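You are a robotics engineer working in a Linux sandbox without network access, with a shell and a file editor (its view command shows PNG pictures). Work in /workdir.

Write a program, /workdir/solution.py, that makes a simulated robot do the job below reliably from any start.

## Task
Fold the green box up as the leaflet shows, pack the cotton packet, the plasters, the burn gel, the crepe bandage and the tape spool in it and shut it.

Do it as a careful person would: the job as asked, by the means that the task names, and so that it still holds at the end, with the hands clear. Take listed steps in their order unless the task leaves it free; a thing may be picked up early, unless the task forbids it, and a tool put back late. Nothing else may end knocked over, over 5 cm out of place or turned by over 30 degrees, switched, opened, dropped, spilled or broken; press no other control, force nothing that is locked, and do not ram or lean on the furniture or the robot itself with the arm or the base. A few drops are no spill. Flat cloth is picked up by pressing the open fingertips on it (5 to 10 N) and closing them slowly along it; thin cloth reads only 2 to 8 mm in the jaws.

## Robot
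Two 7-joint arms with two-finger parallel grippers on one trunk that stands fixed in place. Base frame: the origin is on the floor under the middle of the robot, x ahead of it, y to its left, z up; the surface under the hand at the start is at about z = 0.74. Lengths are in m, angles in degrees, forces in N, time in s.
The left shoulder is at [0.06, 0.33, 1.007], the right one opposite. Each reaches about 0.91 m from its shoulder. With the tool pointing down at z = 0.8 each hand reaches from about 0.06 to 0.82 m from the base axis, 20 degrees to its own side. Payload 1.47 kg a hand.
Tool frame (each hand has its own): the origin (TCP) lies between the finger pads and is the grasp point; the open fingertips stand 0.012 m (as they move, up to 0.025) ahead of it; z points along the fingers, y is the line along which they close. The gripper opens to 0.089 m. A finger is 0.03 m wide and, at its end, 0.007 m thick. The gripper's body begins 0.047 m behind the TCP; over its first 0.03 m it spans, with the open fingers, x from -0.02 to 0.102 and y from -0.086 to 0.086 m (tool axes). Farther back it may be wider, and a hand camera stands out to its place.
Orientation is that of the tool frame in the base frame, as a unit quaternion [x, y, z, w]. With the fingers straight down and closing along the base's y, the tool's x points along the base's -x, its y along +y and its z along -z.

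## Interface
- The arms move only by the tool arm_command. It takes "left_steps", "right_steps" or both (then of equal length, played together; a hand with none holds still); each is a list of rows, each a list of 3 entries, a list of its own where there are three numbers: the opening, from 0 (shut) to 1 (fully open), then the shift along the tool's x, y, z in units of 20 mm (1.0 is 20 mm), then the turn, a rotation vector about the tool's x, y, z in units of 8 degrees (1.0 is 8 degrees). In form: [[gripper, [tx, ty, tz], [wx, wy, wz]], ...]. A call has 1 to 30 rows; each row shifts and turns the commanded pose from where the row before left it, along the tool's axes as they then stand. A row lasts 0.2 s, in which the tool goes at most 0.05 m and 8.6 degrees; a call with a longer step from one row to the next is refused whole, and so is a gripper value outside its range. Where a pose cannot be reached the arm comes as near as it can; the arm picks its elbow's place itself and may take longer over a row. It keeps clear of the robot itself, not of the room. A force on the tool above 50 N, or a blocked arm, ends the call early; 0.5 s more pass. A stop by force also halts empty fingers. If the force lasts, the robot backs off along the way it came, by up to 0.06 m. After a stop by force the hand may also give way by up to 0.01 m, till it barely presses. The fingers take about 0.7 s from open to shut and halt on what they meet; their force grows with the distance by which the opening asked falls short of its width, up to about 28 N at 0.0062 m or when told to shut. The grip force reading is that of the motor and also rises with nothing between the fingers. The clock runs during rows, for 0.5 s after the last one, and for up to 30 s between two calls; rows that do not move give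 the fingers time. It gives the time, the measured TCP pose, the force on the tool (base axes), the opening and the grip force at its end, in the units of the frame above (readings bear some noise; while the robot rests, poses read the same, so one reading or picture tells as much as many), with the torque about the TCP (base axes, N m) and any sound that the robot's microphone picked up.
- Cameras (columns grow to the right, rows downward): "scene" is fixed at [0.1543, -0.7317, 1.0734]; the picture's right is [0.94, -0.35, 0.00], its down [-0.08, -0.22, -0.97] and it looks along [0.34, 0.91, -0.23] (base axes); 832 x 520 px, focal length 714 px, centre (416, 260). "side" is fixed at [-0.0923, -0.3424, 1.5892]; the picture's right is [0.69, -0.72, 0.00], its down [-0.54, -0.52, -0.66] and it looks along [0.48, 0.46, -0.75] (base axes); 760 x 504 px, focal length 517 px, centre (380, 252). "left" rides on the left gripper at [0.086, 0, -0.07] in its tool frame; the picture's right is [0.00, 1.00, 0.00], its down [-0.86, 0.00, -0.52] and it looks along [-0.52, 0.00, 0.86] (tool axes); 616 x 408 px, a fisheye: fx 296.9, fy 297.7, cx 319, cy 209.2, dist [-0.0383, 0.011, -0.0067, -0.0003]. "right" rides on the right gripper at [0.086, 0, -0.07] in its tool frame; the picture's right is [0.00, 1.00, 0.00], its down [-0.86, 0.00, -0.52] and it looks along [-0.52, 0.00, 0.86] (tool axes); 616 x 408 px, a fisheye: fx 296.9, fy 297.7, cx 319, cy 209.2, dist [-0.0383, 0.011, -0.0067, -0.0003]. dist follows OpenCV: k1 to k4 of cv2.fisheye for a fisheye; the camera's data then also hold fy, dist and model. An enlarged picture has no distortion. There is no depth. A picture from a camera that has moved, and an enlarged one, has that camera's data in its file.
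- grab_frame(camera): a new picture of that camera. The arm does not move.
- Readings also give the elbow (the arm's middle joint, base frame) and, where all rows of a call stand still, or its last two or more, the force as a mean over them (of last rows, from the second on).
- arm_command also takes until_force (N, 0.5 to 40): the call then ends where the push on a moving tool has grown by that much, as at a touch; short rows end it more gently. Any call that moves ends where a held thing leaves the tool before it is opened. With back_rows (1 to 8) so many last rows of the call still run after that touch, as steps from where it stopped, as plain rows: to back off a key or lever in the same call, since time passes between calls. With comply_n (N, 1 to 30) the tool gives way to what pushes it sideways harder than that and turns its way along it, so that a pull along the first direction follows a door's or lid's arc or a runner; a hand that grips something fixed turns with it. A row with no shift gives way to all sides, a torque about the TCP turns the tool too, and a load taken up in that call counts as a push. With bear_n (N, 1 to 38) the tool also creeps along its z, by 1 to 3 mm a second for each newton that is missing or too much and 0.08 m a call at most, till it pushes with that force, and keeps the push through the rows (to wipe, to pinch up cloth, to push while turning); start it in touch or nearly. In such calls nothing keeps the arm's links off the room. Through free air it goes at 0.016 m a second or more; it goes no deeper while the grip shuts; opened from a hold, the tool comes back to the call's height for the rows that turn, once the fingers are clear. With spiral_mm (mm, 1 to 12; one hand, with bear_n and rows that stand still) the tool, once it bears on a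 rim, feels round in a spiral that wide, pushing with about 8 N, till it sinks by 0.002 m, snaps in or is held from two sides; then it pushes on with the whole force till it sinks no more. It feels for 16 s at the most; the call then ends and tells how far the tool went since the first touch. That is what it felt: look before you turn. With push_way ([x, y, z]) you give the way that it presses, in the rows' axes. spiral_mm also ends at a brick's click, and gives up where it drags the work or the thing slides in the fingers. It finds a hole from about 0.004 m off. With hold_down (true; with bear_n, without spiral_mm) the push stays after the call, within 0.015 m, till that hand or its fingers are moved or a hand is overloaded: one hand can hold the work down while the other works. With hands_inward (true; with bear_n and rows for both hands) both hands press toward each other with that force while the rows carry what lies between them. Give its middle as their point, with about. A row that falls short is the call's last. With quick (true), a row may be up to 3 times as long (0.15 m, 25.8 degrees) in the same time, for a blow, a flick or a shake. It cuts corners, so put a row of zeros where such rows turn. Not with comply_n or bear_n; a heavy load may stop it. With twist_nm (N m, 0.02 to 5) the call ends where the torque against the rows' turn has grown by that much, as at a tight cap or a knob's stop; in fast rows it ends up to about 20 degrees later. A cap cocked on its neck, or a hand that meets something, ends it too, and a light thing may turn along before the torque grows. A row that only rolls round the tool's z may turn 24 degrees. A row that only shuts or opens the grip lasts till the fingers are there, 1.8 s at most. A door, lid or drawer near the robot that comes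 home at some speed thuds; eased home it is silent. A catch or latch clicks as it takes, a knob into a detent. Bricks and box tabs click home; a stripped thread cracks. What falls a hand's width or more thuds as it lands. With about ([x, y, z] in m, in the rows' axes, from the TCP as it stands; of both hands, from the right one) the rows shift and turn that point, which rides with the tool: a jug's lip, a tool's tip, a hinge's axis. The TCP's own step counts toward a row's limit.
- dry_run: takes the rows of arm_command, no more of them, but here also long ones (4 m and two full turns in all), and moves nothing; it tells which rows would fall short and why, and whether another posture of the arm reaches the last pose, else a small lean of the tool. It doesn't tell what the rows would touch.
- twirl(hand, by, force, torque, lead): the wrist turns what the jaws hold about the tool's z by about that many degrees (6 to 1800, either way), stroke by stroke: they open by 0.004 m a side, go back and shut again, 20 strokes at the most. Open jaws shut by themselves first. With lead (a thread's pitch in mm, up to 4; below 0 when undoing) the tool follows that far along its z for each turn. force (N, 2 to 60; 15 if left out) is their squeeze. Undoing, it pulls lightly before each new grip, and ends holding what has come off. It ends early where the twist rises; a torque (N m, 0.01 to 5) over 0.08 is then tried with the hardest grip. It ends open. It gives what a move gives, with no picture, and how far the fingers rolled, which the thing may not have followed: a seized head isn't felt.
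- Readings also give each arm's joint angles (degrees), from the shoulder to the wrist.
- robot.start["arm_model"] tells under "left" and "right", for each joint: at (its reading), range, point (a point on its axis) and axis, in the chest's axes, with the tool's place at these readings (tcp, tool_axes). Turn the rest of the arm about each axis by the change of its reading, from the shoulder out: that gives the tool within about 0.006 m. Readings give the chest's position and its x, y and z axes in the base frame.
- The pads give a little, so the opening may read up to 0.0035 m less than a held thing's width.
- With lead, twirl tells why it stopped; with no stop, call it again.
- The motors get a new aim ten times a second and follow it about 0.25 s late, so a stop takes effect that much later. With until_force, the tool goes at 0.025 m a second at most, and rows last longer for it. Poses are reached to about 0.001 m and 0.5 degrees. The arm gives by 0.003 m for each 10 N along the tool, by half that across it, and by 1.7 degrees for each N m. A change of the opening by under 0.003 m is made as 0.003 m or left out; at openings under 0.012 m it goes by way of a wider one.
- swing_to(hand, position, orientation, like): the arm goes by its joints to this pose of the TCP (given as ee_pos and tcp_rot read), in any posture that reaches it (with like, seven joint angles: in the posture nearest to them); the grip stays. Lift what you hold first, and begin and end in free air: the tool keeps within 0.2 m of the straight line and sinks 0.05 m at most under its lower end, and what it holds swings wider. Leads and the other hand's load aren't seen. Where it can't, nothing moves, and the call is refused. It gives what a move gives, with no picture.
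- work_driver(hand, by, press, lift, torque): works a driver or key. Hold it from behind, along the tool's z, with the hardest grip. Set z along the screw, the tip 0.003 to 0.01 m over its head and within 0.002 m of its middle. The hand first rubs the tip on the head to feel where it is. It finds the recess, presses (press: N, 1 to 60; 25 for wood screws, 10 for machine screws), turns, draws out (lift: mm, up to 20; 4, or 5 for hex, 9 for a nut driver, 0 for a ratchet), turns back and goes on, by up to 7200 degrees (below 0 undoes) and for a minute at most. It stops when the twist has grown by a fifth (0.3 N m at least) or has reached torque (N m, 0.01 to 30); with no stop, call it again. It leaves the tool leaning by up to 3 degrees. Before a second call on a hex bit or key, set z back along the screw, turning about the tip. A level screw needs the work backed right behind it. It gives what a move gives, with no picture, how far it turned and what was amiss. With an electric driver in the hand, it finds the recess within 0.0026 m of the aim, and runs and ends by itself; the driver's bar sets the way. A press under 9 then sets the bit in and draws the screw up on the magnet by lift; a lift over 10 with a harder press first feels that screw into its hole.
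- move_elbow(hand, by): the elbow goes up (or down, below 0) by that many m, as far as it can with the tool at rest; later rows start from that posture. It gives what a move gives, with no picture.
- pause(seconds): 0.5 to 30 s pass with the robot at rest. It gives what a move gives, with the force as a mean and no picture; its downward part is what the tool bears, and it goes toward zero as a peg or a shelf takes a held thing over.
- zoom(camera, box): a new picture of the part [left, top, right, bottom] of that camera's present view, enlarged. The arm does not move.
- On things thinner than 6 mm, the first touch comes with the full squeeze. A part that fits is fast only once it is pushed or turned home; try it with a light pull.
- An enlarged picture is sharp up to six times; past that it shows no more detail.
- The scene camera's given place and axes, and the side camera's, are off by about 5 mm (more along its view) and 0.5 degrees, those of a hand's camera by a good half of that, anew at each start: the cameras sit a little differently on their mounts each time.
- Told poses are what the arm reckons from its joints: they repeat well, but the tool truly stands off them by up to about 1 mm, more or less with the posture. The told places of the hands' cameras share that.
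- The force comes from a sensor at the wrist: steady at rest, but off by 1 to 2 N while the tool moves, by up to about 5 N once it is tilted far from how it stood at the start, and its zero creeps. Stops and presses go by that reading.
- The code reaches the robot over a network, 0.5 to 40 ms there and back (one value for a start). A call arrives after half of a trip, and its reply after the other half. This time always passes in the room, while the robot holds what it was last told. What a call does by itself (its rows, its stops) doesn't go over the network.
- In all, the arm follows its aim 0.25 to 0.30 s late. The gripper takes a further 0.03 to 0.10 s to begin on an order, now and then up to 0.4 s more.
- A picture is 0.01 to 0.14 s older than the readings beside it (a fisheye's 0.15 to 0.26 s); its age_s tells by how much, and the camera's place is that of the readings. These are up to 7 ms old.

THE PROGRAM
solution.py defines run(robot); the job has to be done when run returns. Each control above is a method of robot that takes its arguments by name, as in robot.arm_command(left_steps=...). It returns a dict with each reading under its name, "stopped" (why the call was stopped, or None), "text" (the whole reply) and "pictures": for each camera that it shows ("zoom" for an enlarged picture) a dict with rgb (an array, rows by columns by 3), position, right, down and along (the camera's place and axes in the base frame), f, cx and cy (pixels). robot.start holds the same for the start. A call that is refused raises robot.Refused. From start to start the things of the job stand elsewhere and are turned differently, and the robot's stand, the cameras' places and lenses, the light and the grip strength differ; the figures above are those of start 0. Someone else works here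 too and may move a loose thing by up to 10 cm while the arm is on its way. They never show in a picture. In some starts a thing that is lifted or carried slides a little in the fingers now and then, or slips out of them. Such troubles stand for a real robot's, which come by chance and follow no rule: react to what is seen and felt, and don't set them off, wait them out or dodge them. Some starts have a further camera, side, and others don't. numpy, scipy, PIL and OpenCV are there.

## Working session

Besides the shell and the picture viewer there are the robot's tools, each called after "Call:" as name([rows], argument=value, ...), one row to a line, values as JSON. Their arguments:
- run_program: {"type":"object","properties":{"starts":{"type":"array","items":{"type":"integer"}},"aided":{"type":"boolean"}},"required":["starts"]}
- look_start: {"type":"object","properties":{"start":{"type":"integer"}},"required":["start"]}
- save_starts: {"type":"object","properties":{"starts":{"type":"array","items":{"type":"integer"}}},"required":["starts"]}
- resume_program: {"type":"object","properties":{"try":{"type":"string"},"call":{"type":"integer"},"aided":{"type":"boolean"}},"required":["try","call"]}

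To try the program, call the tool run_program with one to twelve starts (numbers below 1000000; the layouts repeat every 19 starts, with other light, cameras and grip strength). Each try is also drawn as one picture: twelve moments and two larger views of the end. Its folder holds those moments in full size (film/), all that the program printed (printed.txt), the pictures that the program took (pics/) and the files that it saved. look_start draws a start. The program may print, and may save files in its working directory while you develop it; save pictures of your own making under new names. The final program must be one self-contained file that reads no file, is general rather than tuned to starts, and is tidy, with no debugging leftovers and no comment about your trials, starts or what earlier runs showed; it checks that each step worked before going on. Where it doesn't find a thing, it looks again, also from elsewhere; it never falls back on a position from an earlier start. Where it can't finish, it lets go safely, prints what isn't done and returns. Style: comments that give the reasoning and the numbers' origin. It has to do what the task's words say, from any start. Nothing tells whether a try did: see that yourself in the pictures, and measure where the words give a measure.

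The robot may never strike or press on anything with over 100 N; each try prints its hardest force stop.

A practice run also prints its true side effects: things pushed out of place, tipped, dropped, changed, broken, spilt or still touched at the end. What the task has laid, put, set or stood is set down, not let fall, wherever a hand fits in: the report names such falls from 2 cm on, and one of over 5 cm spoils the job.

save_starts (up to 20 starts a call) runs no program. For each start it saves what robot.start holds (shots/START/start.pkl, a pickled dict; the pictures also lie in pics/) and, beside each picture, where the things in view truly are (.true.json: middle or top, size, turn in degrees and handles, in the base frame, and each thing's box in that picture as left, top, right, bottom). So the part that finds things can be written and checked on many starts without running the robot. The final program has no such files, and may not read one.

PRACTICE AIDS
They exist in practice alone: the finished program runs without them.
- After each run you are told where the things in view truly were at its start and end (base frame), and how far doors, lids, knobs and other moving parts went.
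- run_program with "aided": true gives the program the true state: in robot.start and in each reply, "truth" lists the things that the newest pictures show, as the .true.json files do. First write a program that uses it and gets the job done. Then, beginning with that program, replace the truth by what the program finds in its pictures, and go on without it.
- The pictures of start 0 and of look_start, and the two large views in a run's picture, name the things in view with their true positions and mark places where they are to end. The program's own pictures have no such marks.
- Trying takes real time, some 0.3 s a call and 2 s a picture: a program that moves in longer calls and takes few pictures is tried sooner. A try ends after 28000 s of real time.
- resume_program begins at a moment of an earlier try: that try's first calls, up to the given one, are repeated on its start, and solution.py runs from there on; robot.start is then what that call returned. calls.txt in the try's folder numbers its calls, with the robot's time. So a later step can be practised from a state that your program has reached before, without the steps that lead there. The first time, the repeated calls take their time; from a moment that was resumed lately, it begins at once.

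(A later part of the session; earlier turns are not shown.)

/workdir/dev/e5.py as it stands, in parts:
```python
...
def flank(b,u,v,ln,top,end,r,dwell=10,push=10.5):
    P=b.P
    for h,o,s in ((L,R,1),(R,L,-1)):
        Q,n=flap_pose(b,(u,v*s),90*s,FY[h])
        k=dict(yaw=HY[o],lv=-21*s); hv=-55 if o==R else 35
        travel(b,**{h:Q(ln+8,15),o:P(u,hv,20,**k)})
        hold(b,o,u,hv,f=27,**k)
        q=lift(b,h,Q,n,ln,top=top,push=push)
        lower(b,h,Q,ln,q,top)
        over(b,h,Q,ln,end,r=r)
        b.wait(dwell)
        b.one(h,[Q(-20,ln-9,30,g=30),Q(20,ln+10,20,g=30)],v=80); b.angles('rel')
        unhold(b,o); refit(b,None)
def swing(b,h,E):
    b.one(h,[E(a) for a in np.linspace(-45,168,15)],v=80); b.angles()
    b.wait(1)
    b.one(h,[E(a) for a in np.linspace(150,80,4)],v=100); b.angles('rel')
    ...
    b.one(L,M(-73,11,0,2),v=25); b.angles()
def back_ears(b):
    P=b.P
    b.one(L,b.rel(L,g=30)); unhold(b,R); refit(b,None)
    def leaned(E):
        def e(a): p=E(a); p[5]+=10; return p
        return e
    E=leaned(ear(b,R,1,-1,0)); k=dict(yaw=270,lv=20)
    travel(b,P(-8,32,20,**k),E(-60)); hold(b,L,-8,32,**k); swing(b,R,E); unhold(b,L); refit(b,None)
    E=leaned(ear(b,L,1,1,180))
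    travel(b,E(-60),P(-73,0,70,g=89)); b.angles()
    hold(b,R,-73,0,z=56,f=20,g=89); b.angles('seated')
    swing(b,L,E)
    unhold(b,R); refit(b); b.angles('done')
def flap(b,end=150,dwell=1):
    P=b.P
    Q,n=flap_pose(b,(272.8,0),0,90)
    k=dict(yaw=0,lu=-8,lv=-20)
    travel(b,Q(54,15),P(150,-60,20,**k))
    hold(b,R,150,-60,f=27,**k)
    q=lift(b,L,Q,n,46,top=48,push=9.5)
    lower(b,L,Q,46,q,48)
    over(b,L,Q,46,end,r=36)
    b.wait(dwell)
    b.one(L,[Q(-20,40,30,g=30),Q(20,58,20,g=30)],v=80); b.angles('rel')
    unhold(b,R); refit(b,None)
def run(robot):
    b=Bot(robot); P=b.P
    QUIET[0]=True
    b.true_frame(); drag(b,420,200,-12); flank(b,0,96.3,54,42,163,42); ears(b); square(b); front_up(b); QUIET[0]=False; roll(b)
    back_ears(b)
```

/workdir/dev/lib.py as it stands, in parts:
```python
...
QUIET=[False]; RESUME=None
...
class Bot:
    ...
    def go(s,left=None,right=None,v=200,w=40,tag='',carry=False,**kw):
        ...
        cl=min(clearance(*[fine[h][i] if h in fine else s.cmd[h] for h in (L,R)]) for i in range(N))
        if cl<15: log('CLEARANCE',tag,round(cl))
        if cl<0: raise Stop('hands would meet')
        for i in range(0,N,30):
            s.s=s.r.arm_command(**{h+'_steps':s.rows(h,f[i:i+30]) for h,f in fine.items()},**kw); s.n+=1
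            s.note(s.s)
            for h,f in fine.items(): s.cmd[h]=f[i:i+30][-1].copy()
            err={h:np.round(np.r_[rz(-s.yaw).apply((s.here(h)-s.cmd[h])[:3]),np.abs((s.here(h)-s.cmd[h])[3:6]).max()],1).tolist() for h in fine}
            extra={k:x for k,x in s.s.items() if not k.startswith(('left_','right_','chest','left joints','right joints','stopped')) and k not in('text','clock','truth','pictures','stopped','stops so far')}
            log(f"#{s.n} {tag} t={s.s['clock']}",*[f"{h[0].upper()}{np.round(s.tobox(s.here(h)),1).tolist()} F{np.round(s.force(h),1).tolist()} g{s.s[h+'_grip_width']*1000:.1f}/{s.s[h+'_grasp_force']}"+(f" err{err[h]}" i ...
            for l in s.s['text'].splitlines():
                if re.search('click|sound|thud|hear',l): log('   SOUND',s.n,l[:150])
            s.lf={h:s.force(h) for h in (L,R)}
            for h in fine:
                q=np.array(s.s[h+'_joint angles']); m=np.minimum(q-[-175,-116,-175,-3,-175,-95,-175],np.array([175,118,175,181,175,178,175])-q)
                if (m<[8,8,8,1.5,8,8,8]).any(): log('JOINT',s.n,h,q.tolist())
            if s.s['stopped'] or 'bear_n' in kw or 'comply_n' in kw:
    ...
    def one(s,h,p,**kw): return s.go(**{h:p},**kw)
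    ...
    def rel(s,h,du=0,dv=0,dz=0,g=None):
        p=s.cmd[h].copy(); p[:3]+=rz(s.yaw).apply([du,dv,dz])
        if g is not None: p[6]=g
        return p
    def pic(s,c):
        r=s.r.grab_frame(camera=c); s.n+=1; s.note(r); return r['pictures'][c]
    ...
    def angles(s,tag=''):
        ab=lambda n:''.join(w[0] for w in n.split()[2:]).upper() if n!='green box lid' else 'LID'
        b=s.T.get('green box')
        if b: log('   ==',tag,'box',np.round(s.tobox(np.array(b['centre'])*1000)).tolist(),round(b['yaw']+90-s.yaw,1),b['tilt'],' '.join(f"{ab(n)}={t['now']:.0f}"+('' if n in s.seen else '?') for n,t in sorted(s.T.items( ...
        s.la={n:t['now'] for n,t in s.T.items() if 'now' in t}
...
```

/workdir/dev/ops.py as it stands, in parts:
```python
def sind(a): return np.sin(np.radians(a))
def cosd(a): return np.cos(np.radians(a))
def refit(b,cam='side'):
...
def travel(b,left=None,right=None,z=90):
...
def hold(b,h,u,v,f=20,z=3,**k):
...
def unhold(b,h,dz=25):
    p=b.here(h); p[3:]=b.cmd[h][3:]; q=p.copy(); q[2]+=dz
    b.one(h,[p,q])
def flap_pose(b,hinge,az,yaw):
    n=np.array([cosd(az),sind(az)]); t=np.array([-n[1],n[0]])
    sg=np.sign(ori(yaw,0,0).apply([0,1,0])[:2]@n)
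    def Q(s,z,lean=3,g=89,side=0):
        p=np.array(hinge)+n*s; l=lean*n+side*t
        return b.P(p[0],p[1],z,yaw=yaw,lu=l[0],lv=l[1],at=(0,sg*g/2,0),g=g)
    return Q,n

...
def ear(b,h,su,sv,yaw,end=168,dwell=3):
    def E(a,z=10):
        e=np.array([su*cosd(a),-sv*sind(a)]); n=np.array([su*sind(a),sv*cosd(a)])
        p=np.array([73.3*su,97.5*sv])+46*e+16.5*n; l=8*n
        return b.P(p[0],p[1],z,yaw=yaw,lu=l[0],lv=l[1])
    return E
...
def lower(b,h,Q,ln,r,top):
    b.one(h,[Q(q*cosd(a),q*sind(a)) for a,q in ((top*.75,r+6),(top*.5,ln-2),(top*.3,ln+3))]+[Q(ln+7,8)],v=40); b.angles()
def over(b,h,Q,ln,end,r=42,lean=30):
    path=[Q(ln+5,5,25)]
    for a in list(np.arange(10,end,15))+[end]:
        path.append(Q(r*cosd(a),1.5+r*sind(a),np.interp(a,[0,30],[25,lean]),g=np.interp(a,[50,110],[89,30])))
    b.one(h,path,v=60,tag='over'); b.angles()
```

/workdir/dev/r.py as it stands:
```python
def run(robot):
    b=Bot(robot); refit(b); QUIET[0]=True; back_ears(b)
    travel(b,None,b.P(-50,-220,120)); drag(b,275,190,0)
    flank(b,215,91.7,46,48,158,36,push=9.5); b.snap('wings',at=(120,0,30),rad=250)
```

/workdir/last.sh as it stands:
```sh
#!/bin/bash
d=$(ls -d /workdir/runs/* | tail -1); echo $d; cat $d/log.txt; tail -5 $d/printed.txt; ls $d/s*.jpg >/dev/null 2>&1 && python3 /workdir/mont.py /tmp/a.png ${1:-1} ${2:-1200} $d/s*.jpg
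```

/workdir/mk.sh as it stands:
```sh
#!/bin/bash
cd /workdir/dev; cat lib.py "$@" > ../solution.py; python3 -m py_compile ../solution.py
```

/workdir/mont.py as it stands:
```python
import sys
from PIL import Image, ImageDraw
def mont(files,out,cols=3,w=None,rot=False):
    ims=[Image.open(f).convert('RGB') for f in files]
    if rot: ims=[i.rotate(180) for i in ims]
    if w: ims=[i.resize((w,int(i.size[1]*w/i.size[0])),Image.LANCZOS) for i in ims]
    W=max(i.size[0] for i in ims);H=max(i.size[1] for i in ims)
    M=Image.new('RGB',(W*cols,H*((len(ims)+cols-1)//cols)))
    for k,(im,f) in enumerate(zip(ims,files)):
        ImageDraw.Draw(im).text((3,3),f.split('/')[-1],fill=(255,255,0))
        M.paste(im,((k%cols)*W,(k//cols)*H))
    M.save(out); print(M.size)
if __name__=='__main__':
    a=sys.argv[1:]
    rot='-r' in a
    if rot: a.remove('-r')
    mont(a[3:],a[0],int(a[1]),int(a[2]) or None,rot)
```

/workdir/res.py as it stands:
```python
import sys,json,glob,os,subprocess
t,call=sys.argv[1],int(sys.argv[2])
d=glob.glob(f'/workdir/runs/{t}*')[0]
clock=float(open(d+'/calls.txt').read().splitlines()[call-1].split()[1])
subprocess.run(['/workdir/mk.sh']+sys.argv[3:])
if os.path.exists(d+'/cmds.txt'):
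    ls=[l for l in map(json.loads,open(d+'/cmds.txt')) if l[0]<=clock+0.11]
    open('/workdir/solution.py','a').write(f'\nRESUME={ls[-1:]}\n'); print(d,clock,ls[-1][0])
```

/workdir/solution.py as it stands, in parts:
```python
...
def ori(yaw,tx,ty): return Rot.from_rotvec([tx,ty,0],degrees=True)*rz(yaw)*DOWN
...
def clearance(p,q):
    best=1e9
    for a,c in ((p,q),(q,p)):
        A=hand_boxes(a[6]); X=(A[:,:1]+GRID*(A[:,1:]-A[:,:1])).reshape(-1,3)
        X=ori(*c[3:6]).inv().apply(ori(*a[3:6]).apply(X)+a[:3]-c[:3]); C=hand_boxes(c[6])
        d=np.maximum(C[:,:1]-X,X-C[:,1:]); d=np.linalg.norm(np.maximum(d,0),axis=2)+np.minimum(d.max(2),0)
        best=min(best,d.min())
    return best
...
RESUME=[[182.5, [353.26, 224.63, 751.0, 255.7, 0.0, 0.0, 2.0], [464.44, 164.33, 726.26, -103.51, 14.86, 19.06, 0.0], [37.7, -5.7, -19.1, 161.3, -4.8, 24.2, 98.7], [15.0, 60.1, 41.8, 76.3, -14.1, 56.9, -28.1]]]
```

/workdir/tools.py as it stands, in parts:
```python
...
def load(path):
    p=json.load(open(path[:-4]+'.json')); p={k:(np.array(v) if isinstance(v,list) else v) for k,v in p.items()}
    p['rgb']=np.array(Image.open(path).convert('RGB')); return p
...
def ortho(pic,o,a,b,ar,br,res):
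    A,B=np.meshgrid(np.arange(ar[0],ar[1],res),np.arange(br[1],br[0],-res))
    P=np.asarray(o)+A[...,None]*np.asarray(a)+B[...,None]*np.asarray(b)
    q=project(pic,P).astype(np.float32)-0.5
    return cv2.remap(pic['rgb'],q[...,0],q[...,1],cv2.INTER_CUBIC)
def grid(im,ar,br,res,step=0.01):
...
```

```bash
cd /workdir && ./last.sh
```

```text
/workdir/runs/042_start0
frame [423.6,206.8,740] -14.2
frame [423,206.2,740] -14.4
hold left 6 [-7.7,33.2,7.2] [-2,-0.3,20.1]
CLEARANCE  10
   ==  box [1,0,1] 0.4 0 FW=90 IW=99 LFE=90 LS=91 RBE=167 RFE=90 RS=91 WT=80
CLEARANCE  9
   == rel box [1,0,1] 0.4 0 FW=90 IW=99 LFE=90 LS=91 RBE=92 RFE=90? RS=91 WT=80
frame [424,206.6,740] -14.3
   ==  box [0,0,2] 0.3 0 LBE=-38
   SOUND 12 heard: click,click
hold right 15 [-74.2,0.2,55.3] [0.4,-1.6,19.1]
   == seated box [0,0,2] 0.3 0 FW=90 IW=92 LBE=-38 LFE=90 LS=91 RBE=91? RFE=90 RS=91 WT=88
   ==  box [0,0,2] 0.3 0 LBE=166
   == rel box [0,0,2] 0.3 0 FW=90 IW=91 LBE=91 LFE=90 LS=91 RBE=91? RFE=90 RS=91? WT=88
frame [424,206.9,740] -14.4
   == done box [0,0,2] 0.4 0 FW=90 IW=89 LBE=91 LFE=90 LS=91 RBE=91? RFE=90 RS=91? WT=90
#21  t=216.4 R[-76,-1.2,67.8] F[-0.2,0.5,-0.3] g88.5/0.1 err[-26,218.8,-52.2,0.4]  {'right hand out of reach,approached as far as the arm can': 'row 1 (row 1: the arm would meet the other arm; short by 0.01 m and 0.0 degrees)'}
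    ~~~~^^^^^^^^^^^^^^^^^^^^^^^^^^^^^^^^^^^^^^^^^^^^^^^^^^^
  File "solution.py", line 103, in go
    if any('out of reach' in k for k in s.s): raise Stop('reach')
                                              ^^^^^^^^^^^^^^^^^^^
<run_path>.Stop: reach
```

```bash
cd /workdir && python3 - <<'E'
s=open('dev/e5.py').read()
a=s.index("def back_ears"); c=s.index("def flap")
s=s[:a]+'''def back_ears(b):
    P=b.P
    b.one(L,b.rel(L,g=24)); b.one(L,[P(-73,0,66,yaw=270,g=24),P(-73,0,66,yaw=270),P(-73,0,62,yaw=270)])
    hold(b,L,-73,0,z=56,f=18,yaw=270); b.angles('seated'); unhold(b,L); unhold(b,R); refit(b,None)
    for h,o,s,at,k in ((L,R,1,(150,-65),dict(yaw=-90,lv=-10,lu=10)),(R,L,-1,(160,45),dict(yaw=270,lv=20))):
        E=ear(b,h,1,s,0)
        travel(b,**{h:E(-60),o:P(*at,20,**k)})
        hold(b,o,*at,**k)
        swing(b,h,E)
        unhold(b,o); refit(b,None)
'''+s[c:]
s=s.replace("k=dict(yaw=0,lu=-8,lv=-20)","k=dict(yaw=0,lu=-12,lv=-8)").replace("150,-60","120,0")
open('dev/e5.py','w').write(s)
E
python3 res.py 041 101 ops.py e5.py r.py
```

```text
/workdir/runs/041_start0 182.5 182.5
```

Call:
resume_program(try="041_start0", call=101, aided=true)

```text
start 0: the program crashed; ended at 203 s after 13 calls; force stops 0; side effects: aid box lid is still touched; picture: runs/043_start0/film.png
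truly, at the start (base frame, m): green box middle [0.381, 0.213, 0.741], turned -107.0 degrees; cotton packet middle [0.455, -0.082, 0.761], turned -82.0 degrees; green box inside top [0.383, 0.213, 0.743], turned -107.0 degrees; plasters middle [0.373, -0.172, 0.759], turned -96.0 degrees; burn gel middle [0.265, -0.123, 0.76], turned -86.0 degrees; crepe bandage middle [0.455, -0.178, 0.761], turned -90.0 degrees; tape spool middle [0.358, -0.074, 0.758], turned -90.0 degrees; goods board middle [0.363, -0.124, 0.744], turned -90.0 degrees; green box back wall middle [0.48, 0.183, 0.741], turned to -0.0 degrees (shut 90.0, open 0.0); green box left side middle [0.418, 0.331, 0.741], turned to 0.0 degrees (shut 90.0, open 0.0); green box front wall middle [0.283, 0.244, 0.741], turned to -0.0 degrees (shut 90.0, open 0.0); green box right side middle [0.345, 0.095, 0.741], turned to 0.0 degrees (shut 90.0, open 0.0); green box left back ear middle [0.516, 0.3, 0.741], turned to 0.0 degrees (shut 90.0, open 0.0); green box right back ear middle [0.443, 0.065, 0.741], turned to 0.0 degrees (shut 90.0, open 0.0); green box wall top middle [0.254, 0.253, 0.741], turned to -0.0 degrees (shut 90.0, open 0.0); green box right lid wing middle [0.544, 0.045, 0.741], turned to 0.0 degrees (shut 90.0, open 0.0)
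truly, at the end (base frame, m): green box middle [0.423, 0.207, 0.742], turned -104.0 degrees; cotton packet middle [0.455, -0.082, 0.761], turned -82.0 degrees; green box inside top [0.425, 0.206, 0.743], turned -104.0 degrees; plasters middle [0.373, -0.172, 0.759], turned -96.0 degrees; burn gel middle [0.265, -0.123, 0.76], turned -86.0 degrees; crepe bandage middle [0.455, -0.178, 0.761], turned -90.0 degrees; tape spool middle [0.358, -0.074, 0.758], turned -90.0 degrees; green box left back ear middle [0.544, 0.293, 0.768], turned to -37.5 degrees (shut 90.0, open 0.0); green box right back ear middle [0.49, 0.074, 0.768], turned to -34.0 degrees (shut 90.0, open 0.0); green box right lid wing middle [0.594, 0.048, 0.742], turned to 0.1 degrees (shut 90.0, open 0.0); green box lid middle [0.618, 0.157, 0.741], turned to 0.0 degrees (shut 90.0, open 0.0); green box back wall middle [0.523, 0.181, 0.741], turned to -0.0 degrees (shut 90.0, open 0.0); green box left side middle [0.447, 0.3, 0.768], turned to 91.4 degrees (shut 90.0, open 0.0); green box left lid wing middle [0.649, 0.265, 0.742], turned to 0.0 degrees (shut 90.0, open 0.0); green box right side middle [0.4, 0.114, 0.768], turned to 91.4 degrees (shut 90.0, open 0.0); green box lid flap middle [0.709, 0.135, 0.742], turned to 0.0 degrees (shut 90.0, open 0.0)
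truly, parts that move: green box back wall turns from 90 (shut) to 0 (open) degrees: -0 at the start, -0 to -0 on the way, -0 at the end; green box left side turns from 90 (shut) to 0 (open) degrees: 0 at the start, 0 to 91.4 on the way, 91.4 at the end; green box front wall turns from 90 (shut) to 0 (open) degrees: -0 at the start, -0 to 90.5 on the way, 89.5 at the end; green box right side turns from 90 (shut) to 0 (open) degrees: 0 at the start, 0 to 91.4 on the way, 91.4 at the end; green box left back ear turns from 90 (shut) to 0 (open) degrees: 0 at the start, -37.5 to 0 on the way, -37.5 at the end; green box right back ear turns from 90 (shut) to 0 (open) degrees: 0 at the start, -34 to 0 on the way, -34 at the end; green box wall top turns from 90 (shut) to 0 (open) degrees: -0 at the start, -0 to 82.8 on the way, 82.8 at the end; green box right lid wing turns from 90 (shut) to 0 (open) degrees: 0 at the start, 0 to 0.1 on the way, 0.1 at the end
Traceback (most recent call last):
  File "solution.py", line 324, in run
    b=Bot(robot); refit(b); QUIET[0]=True; back_ears(b)
                                           ~~~~~~~~~^^^
  File "solution.py", line 304, in back_ears
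    swing(b,h,E)
    ~~~~~^^^^^^^
  File "solution.py", line 243, in swing
    b.one(h,[E(a) for a in np.linspace(-45,168,15)],v=80); b.angles()
    ~~~~~^^^^^^^^^^^^^^^^^^^^^^^^^^^^^^^^^^^^^^^^^^^^^^^^
  File "solution.py", line 110, in one
    def one(s,h,p,**kw): return s.go(**{h:p},**kw)
                                ~~~~^^^^^^^^^^^^^^
  File "solution.py", line 85, in go
    if cl<0: raise Stop('hands would meet')
             ^^^^^^^^^^^^^^^^^^^^^^^^^^^^^^
<run_path>.Stop: hands would meet
```

```bash
cd /workdir && ./last.sh
```

```text
/workdir/runs/043_start0
frame [423.6,206.8,740] -14.2
   SOUND 4 heard: click,click
hold left 5 [-72.6,1.3,55.6] [-1.6,-1.4,15.9]
   == seated box [0,0,1] 0.2 0 FW=90 IW=96 LFE=90 LS=91 RBE=-34 RS=91 WT=83
frame [422.6,206,740] -14.1
hold right 13 [149.2,-63.9,5.1] [0.2,-0.6,18.7]
CLEARANCE  -8
                                ~~~~^^^^^^^^^^^^^^
  File "solution.py", line 85, in go
    if cl<0: raise Stop('hands would meet')
             ^^^^^^^^^^^^^^^^^^^^^^^^^^^^^^
<run_path>.Stop: hands would meet
```

```bash
cd /workdir && cat > off.py <<'E'
"""offline pass through solution.py: clearances only"""
import sys,os,pickle,json,glob,numpy as np
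src=open('/workdir/solution.py').read(); os.chdir('/tmp/w')
exec(src)
if 'PANELS' not in globals(): exec(open('/workdir/dev/model.py').read())
FR=[float(x) for x in sys.argv[1:4]] or [424,206,-14]
def log(*a): pass
def wrist(h,p):
    w=p[:3]-ori(*p[3:6]).apply([0,0,270]); return np.linalg.norm(w-[60,330*(1 if h==L else -1),1007])
class Fake(Bot):
    def __init__(s,r):
        s.o=np.array([FR[0],FR[1],740.]); s.yaw=FR[2]; s.n=0; s.T={}
        s.cmd={L:np.array(RESUME[-1][1]),R:np.array(RESUME[-1][2])} if RESUME else {L:np.array([410,214,1070,0,0,0,89.]),R:np.array([560,-250,970,0,0,0,89.])}
    def here(s,h): return s.cmd[h].copy()
    def force(s,h): return np.zeros(3)
    def angles(s,*a): pass
    wait=snap=true_frame=lambda s,*a,**k: None
    def go(s,left=None,right=None,**k):
        way={h:np.atleast_2d(np.array(p if p is not None else s.cmd[h],float)) for h,p in ((L,left),(R,right))}
        m=max(len(p) for p in way.values()); way={h:np.vstack([s.cmd[h],p]+[p[-1]]*(m-len(p))) for h,p in way.items()}
        ps=[[p[i]+(p[i+1]-p[i])*t for p in way.values()] for i in range(m) for t in np.linspace(.125,1,8)]
        cl=min(clearance(*p) for p in ps); wl=[wrist(L,p[0]) for p in ps]; wr=[wrist(R,p[1]) for p in ps]
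        s.cmd={h:p[-1] for h,p in way.items()}
        if cl<15 or min(wl)<235 or max(wr+wl)>690:
            import traceback; print('>'.join(f'{f.name}:{f.lineno}' for f in traceback.extract_stack()[2:-1] if f.name!='one'),'cl',round(cl),'L',round(min(wl)),round(max(wl)),'R',round(max(wr)))
        return True
Bot=Fake
def refit(*a): pass
def hold(b,h,u,v,f=20,z=3,**k): b.one(h,b.P(u,v,z+3,**k))
def lift(b,h,Q,n,ln,top=40,push=0):
    b.one(h,[Q(ln+8,0),Q(ln-10,0),Q((ln-10)*cosd(top),(ln-10)*sind(top))]); return ln-10
run(None)
E
sed -i 's/(L,R,1,(150,-65),dict(yaw=-90,lv=-10,lu=10))/(L,R,1,(160,-70),dict(yaw=0,lv=-15))/; s/(R,L,-1,(160,45)/(R,L,-1,(170,55)/' dev/e5.py; python3 res.py 041 101 ops.py e5.py r.py; python3 off.py
```

```text
/workdir/runs/041_start0 182.5 182.5
flank:236>lift:31 cl 10 L 431 435 R 566
flank:237>lower:214 cl 11 L 431 434 R 566
flank:236>lift:31 cl 5 L 430 430 R 612
flank:237>lower:214 cl 7 L 430 430 R 611
```

```bash
cd /workdir && sed -i 's/hv=-55 if o==R else 35/hv=(-55 if o==R else 35)-s*10*(u>0)/' dev/e5.py; python3 res.py 041 101 ops.py e5.py r.py; python3 off.py
```

```text
/workdir/runs/041_start0 182.5 182.5
```

Call:
resume_program(try="041_start0", call=101, aided=true)

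```text
start 0: the program ran to its end; ended at 307 s after 69 calls; force stops 0; side effects: none; picture: runs/044_start0/film.png
truly, at the start (base frame, m): green box middle [0.381, 0.213, 0.741], turned -107.0 degrees; cotton packet middle [0.455, -0.082, 0.761], turned -82.0 degrees; green box inside top [0.383, 0.213, 0.743], turned -107.0 degrees; plasters middle [0.373, -0.172, 0.759], turned -96.0 degrees; burn gel middle [0.265, -0.123, 0.76], turned -86.0 degrees; crepe bandage middle [0.455, -0.178, 0.761], turned -90.0 degrees; tape spool middle [0.358, -0.074, 0.758], turned -90.0 degrees; goods board middle [0.363, -0.124, 0.744], turned -90.0 degrees; green box back wall middle [0.48, 0.183, 0.741], turned to -0.0 degrees (shut 90.0, open 0.0); green box left side middle [0.418, 0.331, 0.741], turned to 0.0 degrees (shut 90.0, open 0.0); green box front wall middle [0.283, 0.244, 0.741], turned to -0.0 degrees (shut 90.0, open 0.0); green box right side middle [0.345, 0.095, 0.741], turned to 0.0 degrees (shut 90.0, open 0.0); green box left back ear middle [0.516, 0.3, 0.741], turned to 0.0 degrees (shut 90.0, open 0.0); green box right back ear middle [0.443, 0.065, 0.741], turned to 0.0 degrees (shut 90.0, open 0.0); green box wall top middle [0.254, 0.253, 0.741], turned to -0.0 degrees (shut 90.0, open 0.0); green box right lid wing middle [0.544, 0.045, 0.741], turned to 0.0 degrees (shut 90.0, open 0.0)
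truly, at the end (base frame, m): green box middle [0.308, 0.2, 0.742], turned -95.0 degrees; cotton packet middle [0.455, -0.082, 0.761], turned -82.0 degrees; green box inside top [0.31, 0.2, 0.743], turned -95.0 degrees; plasters middle [0.373, -0.172, 0.759], turned -96.0 degrees; burn gel middle [0.265, -0.123, 0.76], turned -86.0 degrees; crepe bandage middle [0.455, -0.178, 0.761], turned -90.0 degrees; tape spool middle [0.358, -0.074, 0.758], turned -90.0 degrees; green box left lid wing middle [0.519, 0.273, 0.762], turned to 96.6 degrees (shut 90.0, open 0.0); green box right lid wing middle [0.505, 0.093, 0.762], turned to 93.7 degrees (shut 90.0, open 0.0); green box lid middle [0.509, 0.184, 0.741], turned to 0.0 degrees (shut 90.0, open 0.0); green box lid flap middle [0.602, 0.176, 0.742], turned to 0.1 degrees (shut 90.0, open 0.0); green box back wall middle [0.411, 0.192, 0.742], turned to -0.0 degrees (shut 90.0, open 0.0); green box left back ear middle [0.387, 0.26, 0.767], turned to 89.8 degrees (shut 90.0, open 0.0); green box right back ear middle [0.376, 0.128, 0.767], turned to 90.4 degrees (shut 90.0, open 0.0); green box left side middle [0.316, 0.295, 0.768], turned to 91.4 degrees (shut 90.0, open 0.0); green box right side middle [0.301, 0.104, 0.768], turned to 91.3 degrees (shut 90.0, open 0.0)
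truly, parts that move: green box back wall turns from 90 (shut) to 0 (open) degrees: -0 at the start, -0.1 to -0 on the way, -0 at the end; green box left side turns from 90 (shut) to 0 (open) degrees: 0 at the start, 0 to 91.4 on the way, 91.4 at the end; green box front wall turns from 90 (shut) to 0 (open) degrees: -0 at the start, -0 to 90.5 on the way, 89.5 at the end; green box right side turns from 90 (shut) to 0 (open) degrees: 0 at the start, 0 to 91.4 on the way, 91.3 at the end; green box left back ear turns from 90 (shut) to 0 (open) degrees: 0 at the start, -37.5 to 166 on the way, 89.8 at the end; green box right back ear turns from 90 (shut) to 0 (open) degrees: 0 at the start, -34 to 166.8 on the way, 90.4 at the end; green box wall top turns from 90 (shut) to 0 (open) degrees: -0 at the start, -0 to 85.4 on the way, 85.4 at the end; green box right lid wing turns from 90 (shut) to 0 (open) degrees: 0 at the start, 0 to 157.1 on the way, 93.7 at the end
```

```bash
cd /workdir && ./last.sh
```

```text
/workdir/runs/044_start0
frame [423.6,206.8,740] -14.2
   SOUND 4 heard: click,click
hold left 7 [-73.1,1,55.6] [0.2,-1.4,15.2]
   == seated box [0,0,1] 0.2 0 FW=90 IW=94 LFE=90 LS=91 RBE=-34 RS=91 WT=85
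frame [423,206.2,740] -14.4
hold right 15 [159.3,-68.3,2.8] [-0.1,0,18.8]
   ==  box [0,1,2] 0.4 0 LBE=166
   == rel box [0,1,2] 0.4 0 FW=90? IW=94? LBE=90 LFE=90? LS=91 RBE=-34 RS=91 WT=85?
frame [422.9,207.3,740] -14.4
hold left 24 [171.4,53.9,7.3] [-1.9,-0.8,19.8]
   ==  box [1,0,2] 0.4 0 RBE=167
   == rel box [1,0,2] 0.4 0 FW=90? IW=94? LBE=90 LFE=90? LS=91 RBE=91 RS=91 WT=85?
frame [422.8,207,740] -14.3
hold left 31 [30.5,-0.5,2.7] [-1.4,-0.2,6.4]
frame [306.6,198,740] -5.1
hold right 39 [215.8,-62.2,2.8] [0.3,0.2,24.6]
lift 0 True 48 40 [-0.3,10.4,4]
   ==  box [1,1,2] 0.1 0 LLW=44
   ==  box [1,1,2] 0.1 0 LLW=13
   ==  box [1,1,2] 0.1 0 LLW=161
   == rel box [1,1,2] 0.1 0 FW=90? IW=94? LBE=90 LFE=90? LLW=97 LS=91 RBE=90 RS=91 WT=85?
frame [307.6,199.2,740] -5.0
hold left 54 [215.1,45.3,7.6] [-1.9,-0.9,26.4]
lift 0 True 48 37 [-2.2,-11.9,5.3]
   ==  box [1,1,2] -0.0 0 RLW=42
   ==  box [1,1,2] -0.0 0 RLW=17
   ==  box [1,1,2] -0.0 0 RLW=156
   == rel box [1,1,2] -0.0 0 FW=90? IW=94? LBE=90 LFE=90? LLW=97 LS=91 RBE=90 RLW=94 RS=91 WT=85?
frame [308.3,200,740] -4.5
   == wings box [0,0,2] -0.5 0 FW=90? IW=94? LBE=90 LFE=90? LLW=97 LS=91 RBE=90 RLW=94 RS=91 WT=85?
(1200, 386)
```

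View /tmp/a.png

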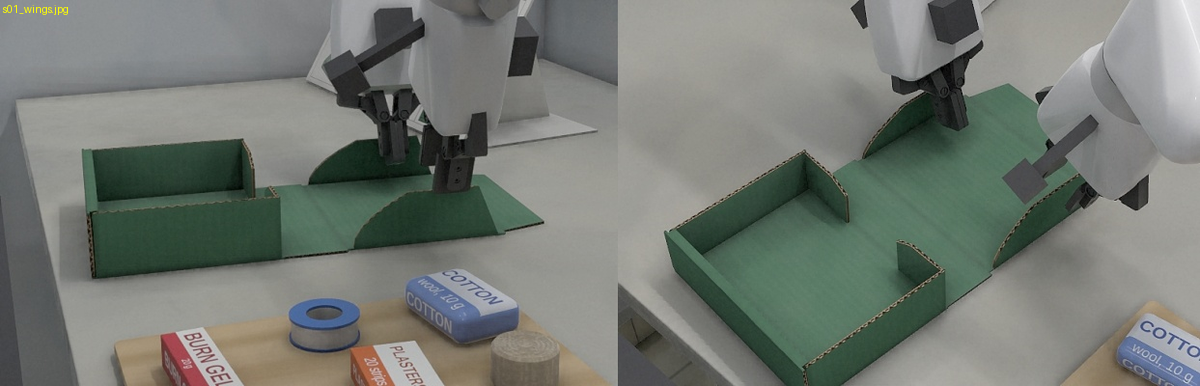

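```bash
cd /workdir && tail -7 runs/044*/calls.txt && python3 - <<'E'
s=open('dev/e5.py').read()
a=s.index("def flap"); c=s.index("def run")
s=s[:a]+'''def flap(b,end=150,dwell=1):
    P=b.P
    Q,n=flap_pose(b,(272.8,35),0,270)
    k=dict(yaw=60,lu=-5,lv=-20)
    travel(b,Q(54,15),P(185,-35,20,**k))
    hold(b,R,185,-35,f=27,**k)
    q=lift(b,L,Q,n,46,top=48,push=9.5)
    lower(b,L,Q,46,q,48)
    QUIET[0]=False
    over(b,L,Q,46,100,r=36)
    p=b.cmd[L].copy()
    for t in (1,5,15,30,60,120):
        for i in range(max(t//30,1)): b.wait(min(t,30))
        b.angles()
        b.one(L,Q(45,15,25,g=p[6]),v=80); b.angles()
        if t==120: b.wait(30); b.angles(); b.wait(30); b.pic('side'); b.angles()
        else: b.one(L,p,v=60)
    unhold(b,R); refit(b,None)
'''+s[c:]
open('dev/e5.py','w').write(s)
E
cat > dev/r.py <<'E'
def run(robot):
    b=Bot(robot); refit(b); QUIET[0]=True; flap(b)
E
python3 res.py 044 166 ops.py e5.py r.py; python3 off.py 308 200 -5
```

```text
164 303.2 s pause
165 305.6 s arm_command
166 306.5 s arm_command
167 306.6 s grab_frame
168 306.6 s zoom
169 306.7 s grab_frame
170 306.7 s zoom
/workdir/runs/044_start0 306.5 306.5
flap:312>lift:31 cl 10 L 531 560 R 557
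flap:313>lower:214 cl 10 L 532 559 R 557Traceback (most recent call last):
  File "/workdir/off.py", line 32, in <module>
    run(None)
    ~~~^^^^^^
  File "<string>", line 330, in run
  File "<string>", line 321, in flap
  File "<string>", line 117, in pic
AttributeError: 'Fake' object has no attribute 'r'
```

Call:
resume_program(try="044_start0", call=166, aided=true)

```text
start 0: the program ran to its end; ended at 639 s after 39 calls; force stops 0; side effects: none; picture: runs/045_start0/film.png
truly, at the start (base frame, m): green box middle [0.381, 0.213, 0.741], turned -107.0 degrees; cotton packet middle [0.455, -0.082, 0.761], turned -82.0 degrees; green box inside top [0.383, 0.213, 0.743], turned -107.0 degrees; plasters middle [0.373, -0.172, 0.759], turned -96.0 degrees; burn gel middle [0.265, -0.123, 0.76], turned -86.0 degrees; crepe bandage middle [0.455, -0.178, 0.761], turned -90.0 degrees; tape spool middle [0.358, -0.074, 0.758], turned -90.0 degrees; goods board middle [0.363, -0.124, 0.744], turned -90.0 degrees; green box back wall middle [0.48, 0.183, 0.741], turned to -0.0 degrees (shut 90.0, open 0.0); green box left side middle [0.418, 0.331, 0.741], turned to 0.0 degrees (shut 90.0, open 0.0); green box front wall middle [0.283, 0.244, 0.741], turned to -0.0 degrees (shut 90.0, open 0.0); green box right side middle [0.345, 0.095, 0.741], turned to 0.0 degrees (shut 90.0, open 0.0); green box left back ear middle [0.516, 0.3, 0.741], turned to 0.0 degrees (shut 90.0, open 0.0); green box right back ear middle [0.443, 0.065, 0.741], turned to 0.0 degrees (shut 90.0, open 0.0); green box wall top middle [0.254, 0.253, 0.741], turned to -0.0 degrees (shut 90.0, open 0.0); green box right lid wing middle [0.544, 0.045, 0.741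], turned to 0.0 degrees (shut 90.0, open 0.0)
truly, at the end (base frame, m): green box middle [0.306, 0.198, 0.742], turned -94.0 degrees; cotton packet middle [0.455, -0.082, 0.761], turned -82.0 degrees; green box inside top [0.308, 0.198, 0.743], turned -94.0 degrees; plasters middle [0.373, -0.172, 0.759], turned -96.0 degrees; burn gel middle [0.265, -0.123, 0.76], turned -86.0 degrees; crepe bandage middle [0.455, -0.178, 0.761], turned -90.0 degrees; tape spool middle [0.358, -0.074, 0.758], turned -90.0 degrees; green box lid flap middle [0.591, 0.18, 0.76], turned to 56.2 degrees (shut 90.0, open 0.0); green box right lid wing middle [0.505, 0.095, 0.762], turned to 93.7 degrees (shut 90.0, open 0.0); green box lid middle [0.507, 0.185, 0.741], turned to 0.0 degrees (shut 90.0, open 0.0); green box back wall middle [0.409, 0.192, 0.742], turned to -0.0 degrees (shut 90.0, open 0.0); green box right back ear middle [0.375, 0.127, 0.767], turned to 90.4 degrees (shut 90.0, open 0.0); green box left lid wing middle [0.516, 0.275, 0.762], turned to 96.5 degrees (shut 90.0, open 0.0); green box left back ear middle [0.384, 0.26, 0.767], turned to 89.8 degrees (shut 90.0, open 0.0); green box right side middle [0.3, 0.102, 0.768], turned to 91.3 degrees (shut 90.0, open 0.0); green box left side middle [0.312, 0.294, 0.768], turned to 91.3 degrees (shut 90.0, open 0.0)
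truly, parts that move: green box back wall turns from 90 (shut) to 0 (open) degrees: -0 at the start, -0.1 to -0 on the way, -0 at the end; green box left side turns from 90 (shut) to 0 (open) degrees: 0 at the start, 0 to 91.4 on the way, 91.3 at the end; green box front wall turns from 90 (shut) to 0 (open) degrees: -0 at the start, -0 to 90.5 on the way, 89.5 at the end; green box right side turns from 90 (shut) to 0 (open) degrees: 0 at the start, 0 to 91.4 on the way, 91.3 at the end; green box left back ear turns from 90 (shut) to 0 (open) degrees: 0 at the start, -37.5 to 166 on the way, 89.8 at the end; green box right back ear turns from 90 (shut) to 0 (open) degrees: 0 at the start, -34 to 166.8 on the way, 90.4 at the end; green box wall top turns from 90 (shut) to 0 (open) degrees: -0 at the start, -0 to 85.4 on the way, 85.4 at the end; green box right lid wing turns from 90 (shut) to 0 (open) degrees: 0 at the start, 0 to 157.1 on the way, 93.7 at the end
```

```bash
cd /workdir && sed -i 's/wait=snap=/pic=wait=snap=/' off.py; ./last.sh | grep -v CLEAR | sed 's/ R\[.*//'
```

```text
/workdir/runs/045_start0
frame [308.3,200,740] -4.5
hold right 6 [185.4,-32.9,7.5] [0,-0.9,25.1]
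lift 0 True 48 36 [8.9,2.1,2.5]
   ==  box [-1,-1,2] 0.5 0 LBE=90 LLW=97 LS=91 LF=43 RBE=90 RLW=94 RS=91
   ==  box [-1,-1,2] 0.5 0 LF=17
#14 over t=324.7 L[251.5,35.1,48] F[3.7,1.1,1.3] g40.8/1.3 err[2.2,0.1,1.1,0.5]  
   ==  box [-1,-1,2] 0.5 0 LF=94
#15 wait L[251.4,35.1,47.9] F[3.5,1.2,1.6]
   ==  box [-1,-1,2] 0.5 0 
#16  t=327.8 L[299.4,34.9,22.8] F[0.5,0.4,-0.4] g39.9/0.1  
JOINT 16 left [167.2,-64,-134.6,61.5,-32.8,93.1,112.8]
   ==  box [-1,-1,2] 0.5 0 LF=49
#17  t=329.3 L[250.3,35.3,46.8] F[3.3,0.8,-1.8] g40.8/1.5  
#18 wait L[250,35.3,46.9] F[3.4,0.5,-1.7]
   ==  box [-1,-1,2] 0.5 0 LF=96
#19  t=336.2 L[300.2,35,22.5] F[0.8,0.3,-0.6] g39.9/0.0  
   ==  box [-1,-1,2] 0.5 0 LF=55
#20  t=337.8 L[250.3,35.3,46.2] F[3.2,0.9,-1.3] g40.8/1.8  
#21 wait L[250.3,35.4,46.3] F[3.3,0.8,-0.9]
   ==  box [-1,-1,2] 0.5 0 LF=95
#22  t=354.7 L[299.9,35.7,22.7] F[0.7,0.2,-0.3] g39.9/0.0  
JOINT 22 left [167.1,-64,-134.4,61.6,-33.2,93.1,112.9]
   ==  box [-1,-1,2] 0.5 0 LF=56
#23  t=356.2 L[249.8,35.3,45.6] F[3.3,0.4,-1.3] g40.8/1.2 err[0.5,0.3,-1.3,0.4]  
#24 wait L[250.1,35.2,46.1] F[2.7,1.2,0]
   ==  box [-1,-1,2] 0.5 0 LF=96
#25  t=388.1 L[299.5,35,23.1] F[0.6,0.6,0.6] g39.9/0.1  
JOINT 25 left [167.3,-63.8,-134.9,61.5,-32.5,93,112.6]
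   ==  box [-1,-1,2] 0.5 0 LF=56
#26  t=389.7 L[250,35.3,46] F[3.5,0.6,-1.3] g40.8/1.6  
#27 wait L[249.8,35.3,46.4] F[3.3,0.7,-1]
#28 wait L[250.1,35.3,46.4] F[2.9,0.8,0.9]
   ==  box [-1,-1,2] 0.5 0 LF=96
#29  t=452.1 L[300.4,35,22.8] F[0.9,0.5,-0.4] g39.9/0.0  
   ==  box [-1,-1,2] 0.5 0 LF=56
#30  t=453.7 L[250.2,35.5,46.4] F[3.6,0.5,-1.4] g40.8/1.6  
#31 wait L[250.2,35.4,46.4] F[3.1,1.5,0.2]
#32 wait L[250.2,35.4,46.4] F[3,1.3,0]
#33 wait L[250.2,35.4,46.4] F[3.1,1.2,-0.2]
#34 wait L[250.2,35.3,46.3] F[3,1.2,-0.2]
   ==  box [-1,-1,2] 1.5 0 LF=95
#35  t=577.2 L[300.1,35.8,22.6] F[0.7,1.3,-0.2] g39.9/0.0  
   ==  box [-1,-1,2] 1.5 0 LF=56
#36 wait L[300.2,34.5,22.3] F[0.7,0.8,-0.2]
   ==  box [-1,-1,2] 1.5 0 
#37 wait L[300.2,34.4,22.3] F[0.6,0.6,-0.2]
   ==  box [-1,-1,2] 1.5 0 
#39  t=639.3
frame [306,198,740] -3.6
```

```bash
cd /tmp/w && cat > t5.py <<'E'
from h import *
import pickle
ims=[]; ar=(.40,.80); br=(.22,.62); res=.0012
for i in range(19):
    s=pickle.load(open(f'/workdir/shots/{i}/start.pkl','rb'))
    p=s['pictures']['scene' if i in (1,2,5,6,7,9,15,17) else 'side']; p={k:(np.array(v) if isinstance(v,list) else v) for k,v in p.items()}
    im=ortho(p,[0,0,.74],[1,0,0],[0,1,0],ar,br,res); im=((im/255.)**.6*255).astype(np.uint8); im=grid(im,ar,br,res,.02); cv2.putText(im,str(i),(150,320),0,.7,(255,0,0),2); ims.append(im)
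ims.append(ims[0]*0)
Image.fromarray(np.vstack([np.hstack(ims[i:i+5]) for i in range(0,20,5)])).save('/tmp/a.png')
E
python3 t5.py
```

```text
(no output)
```

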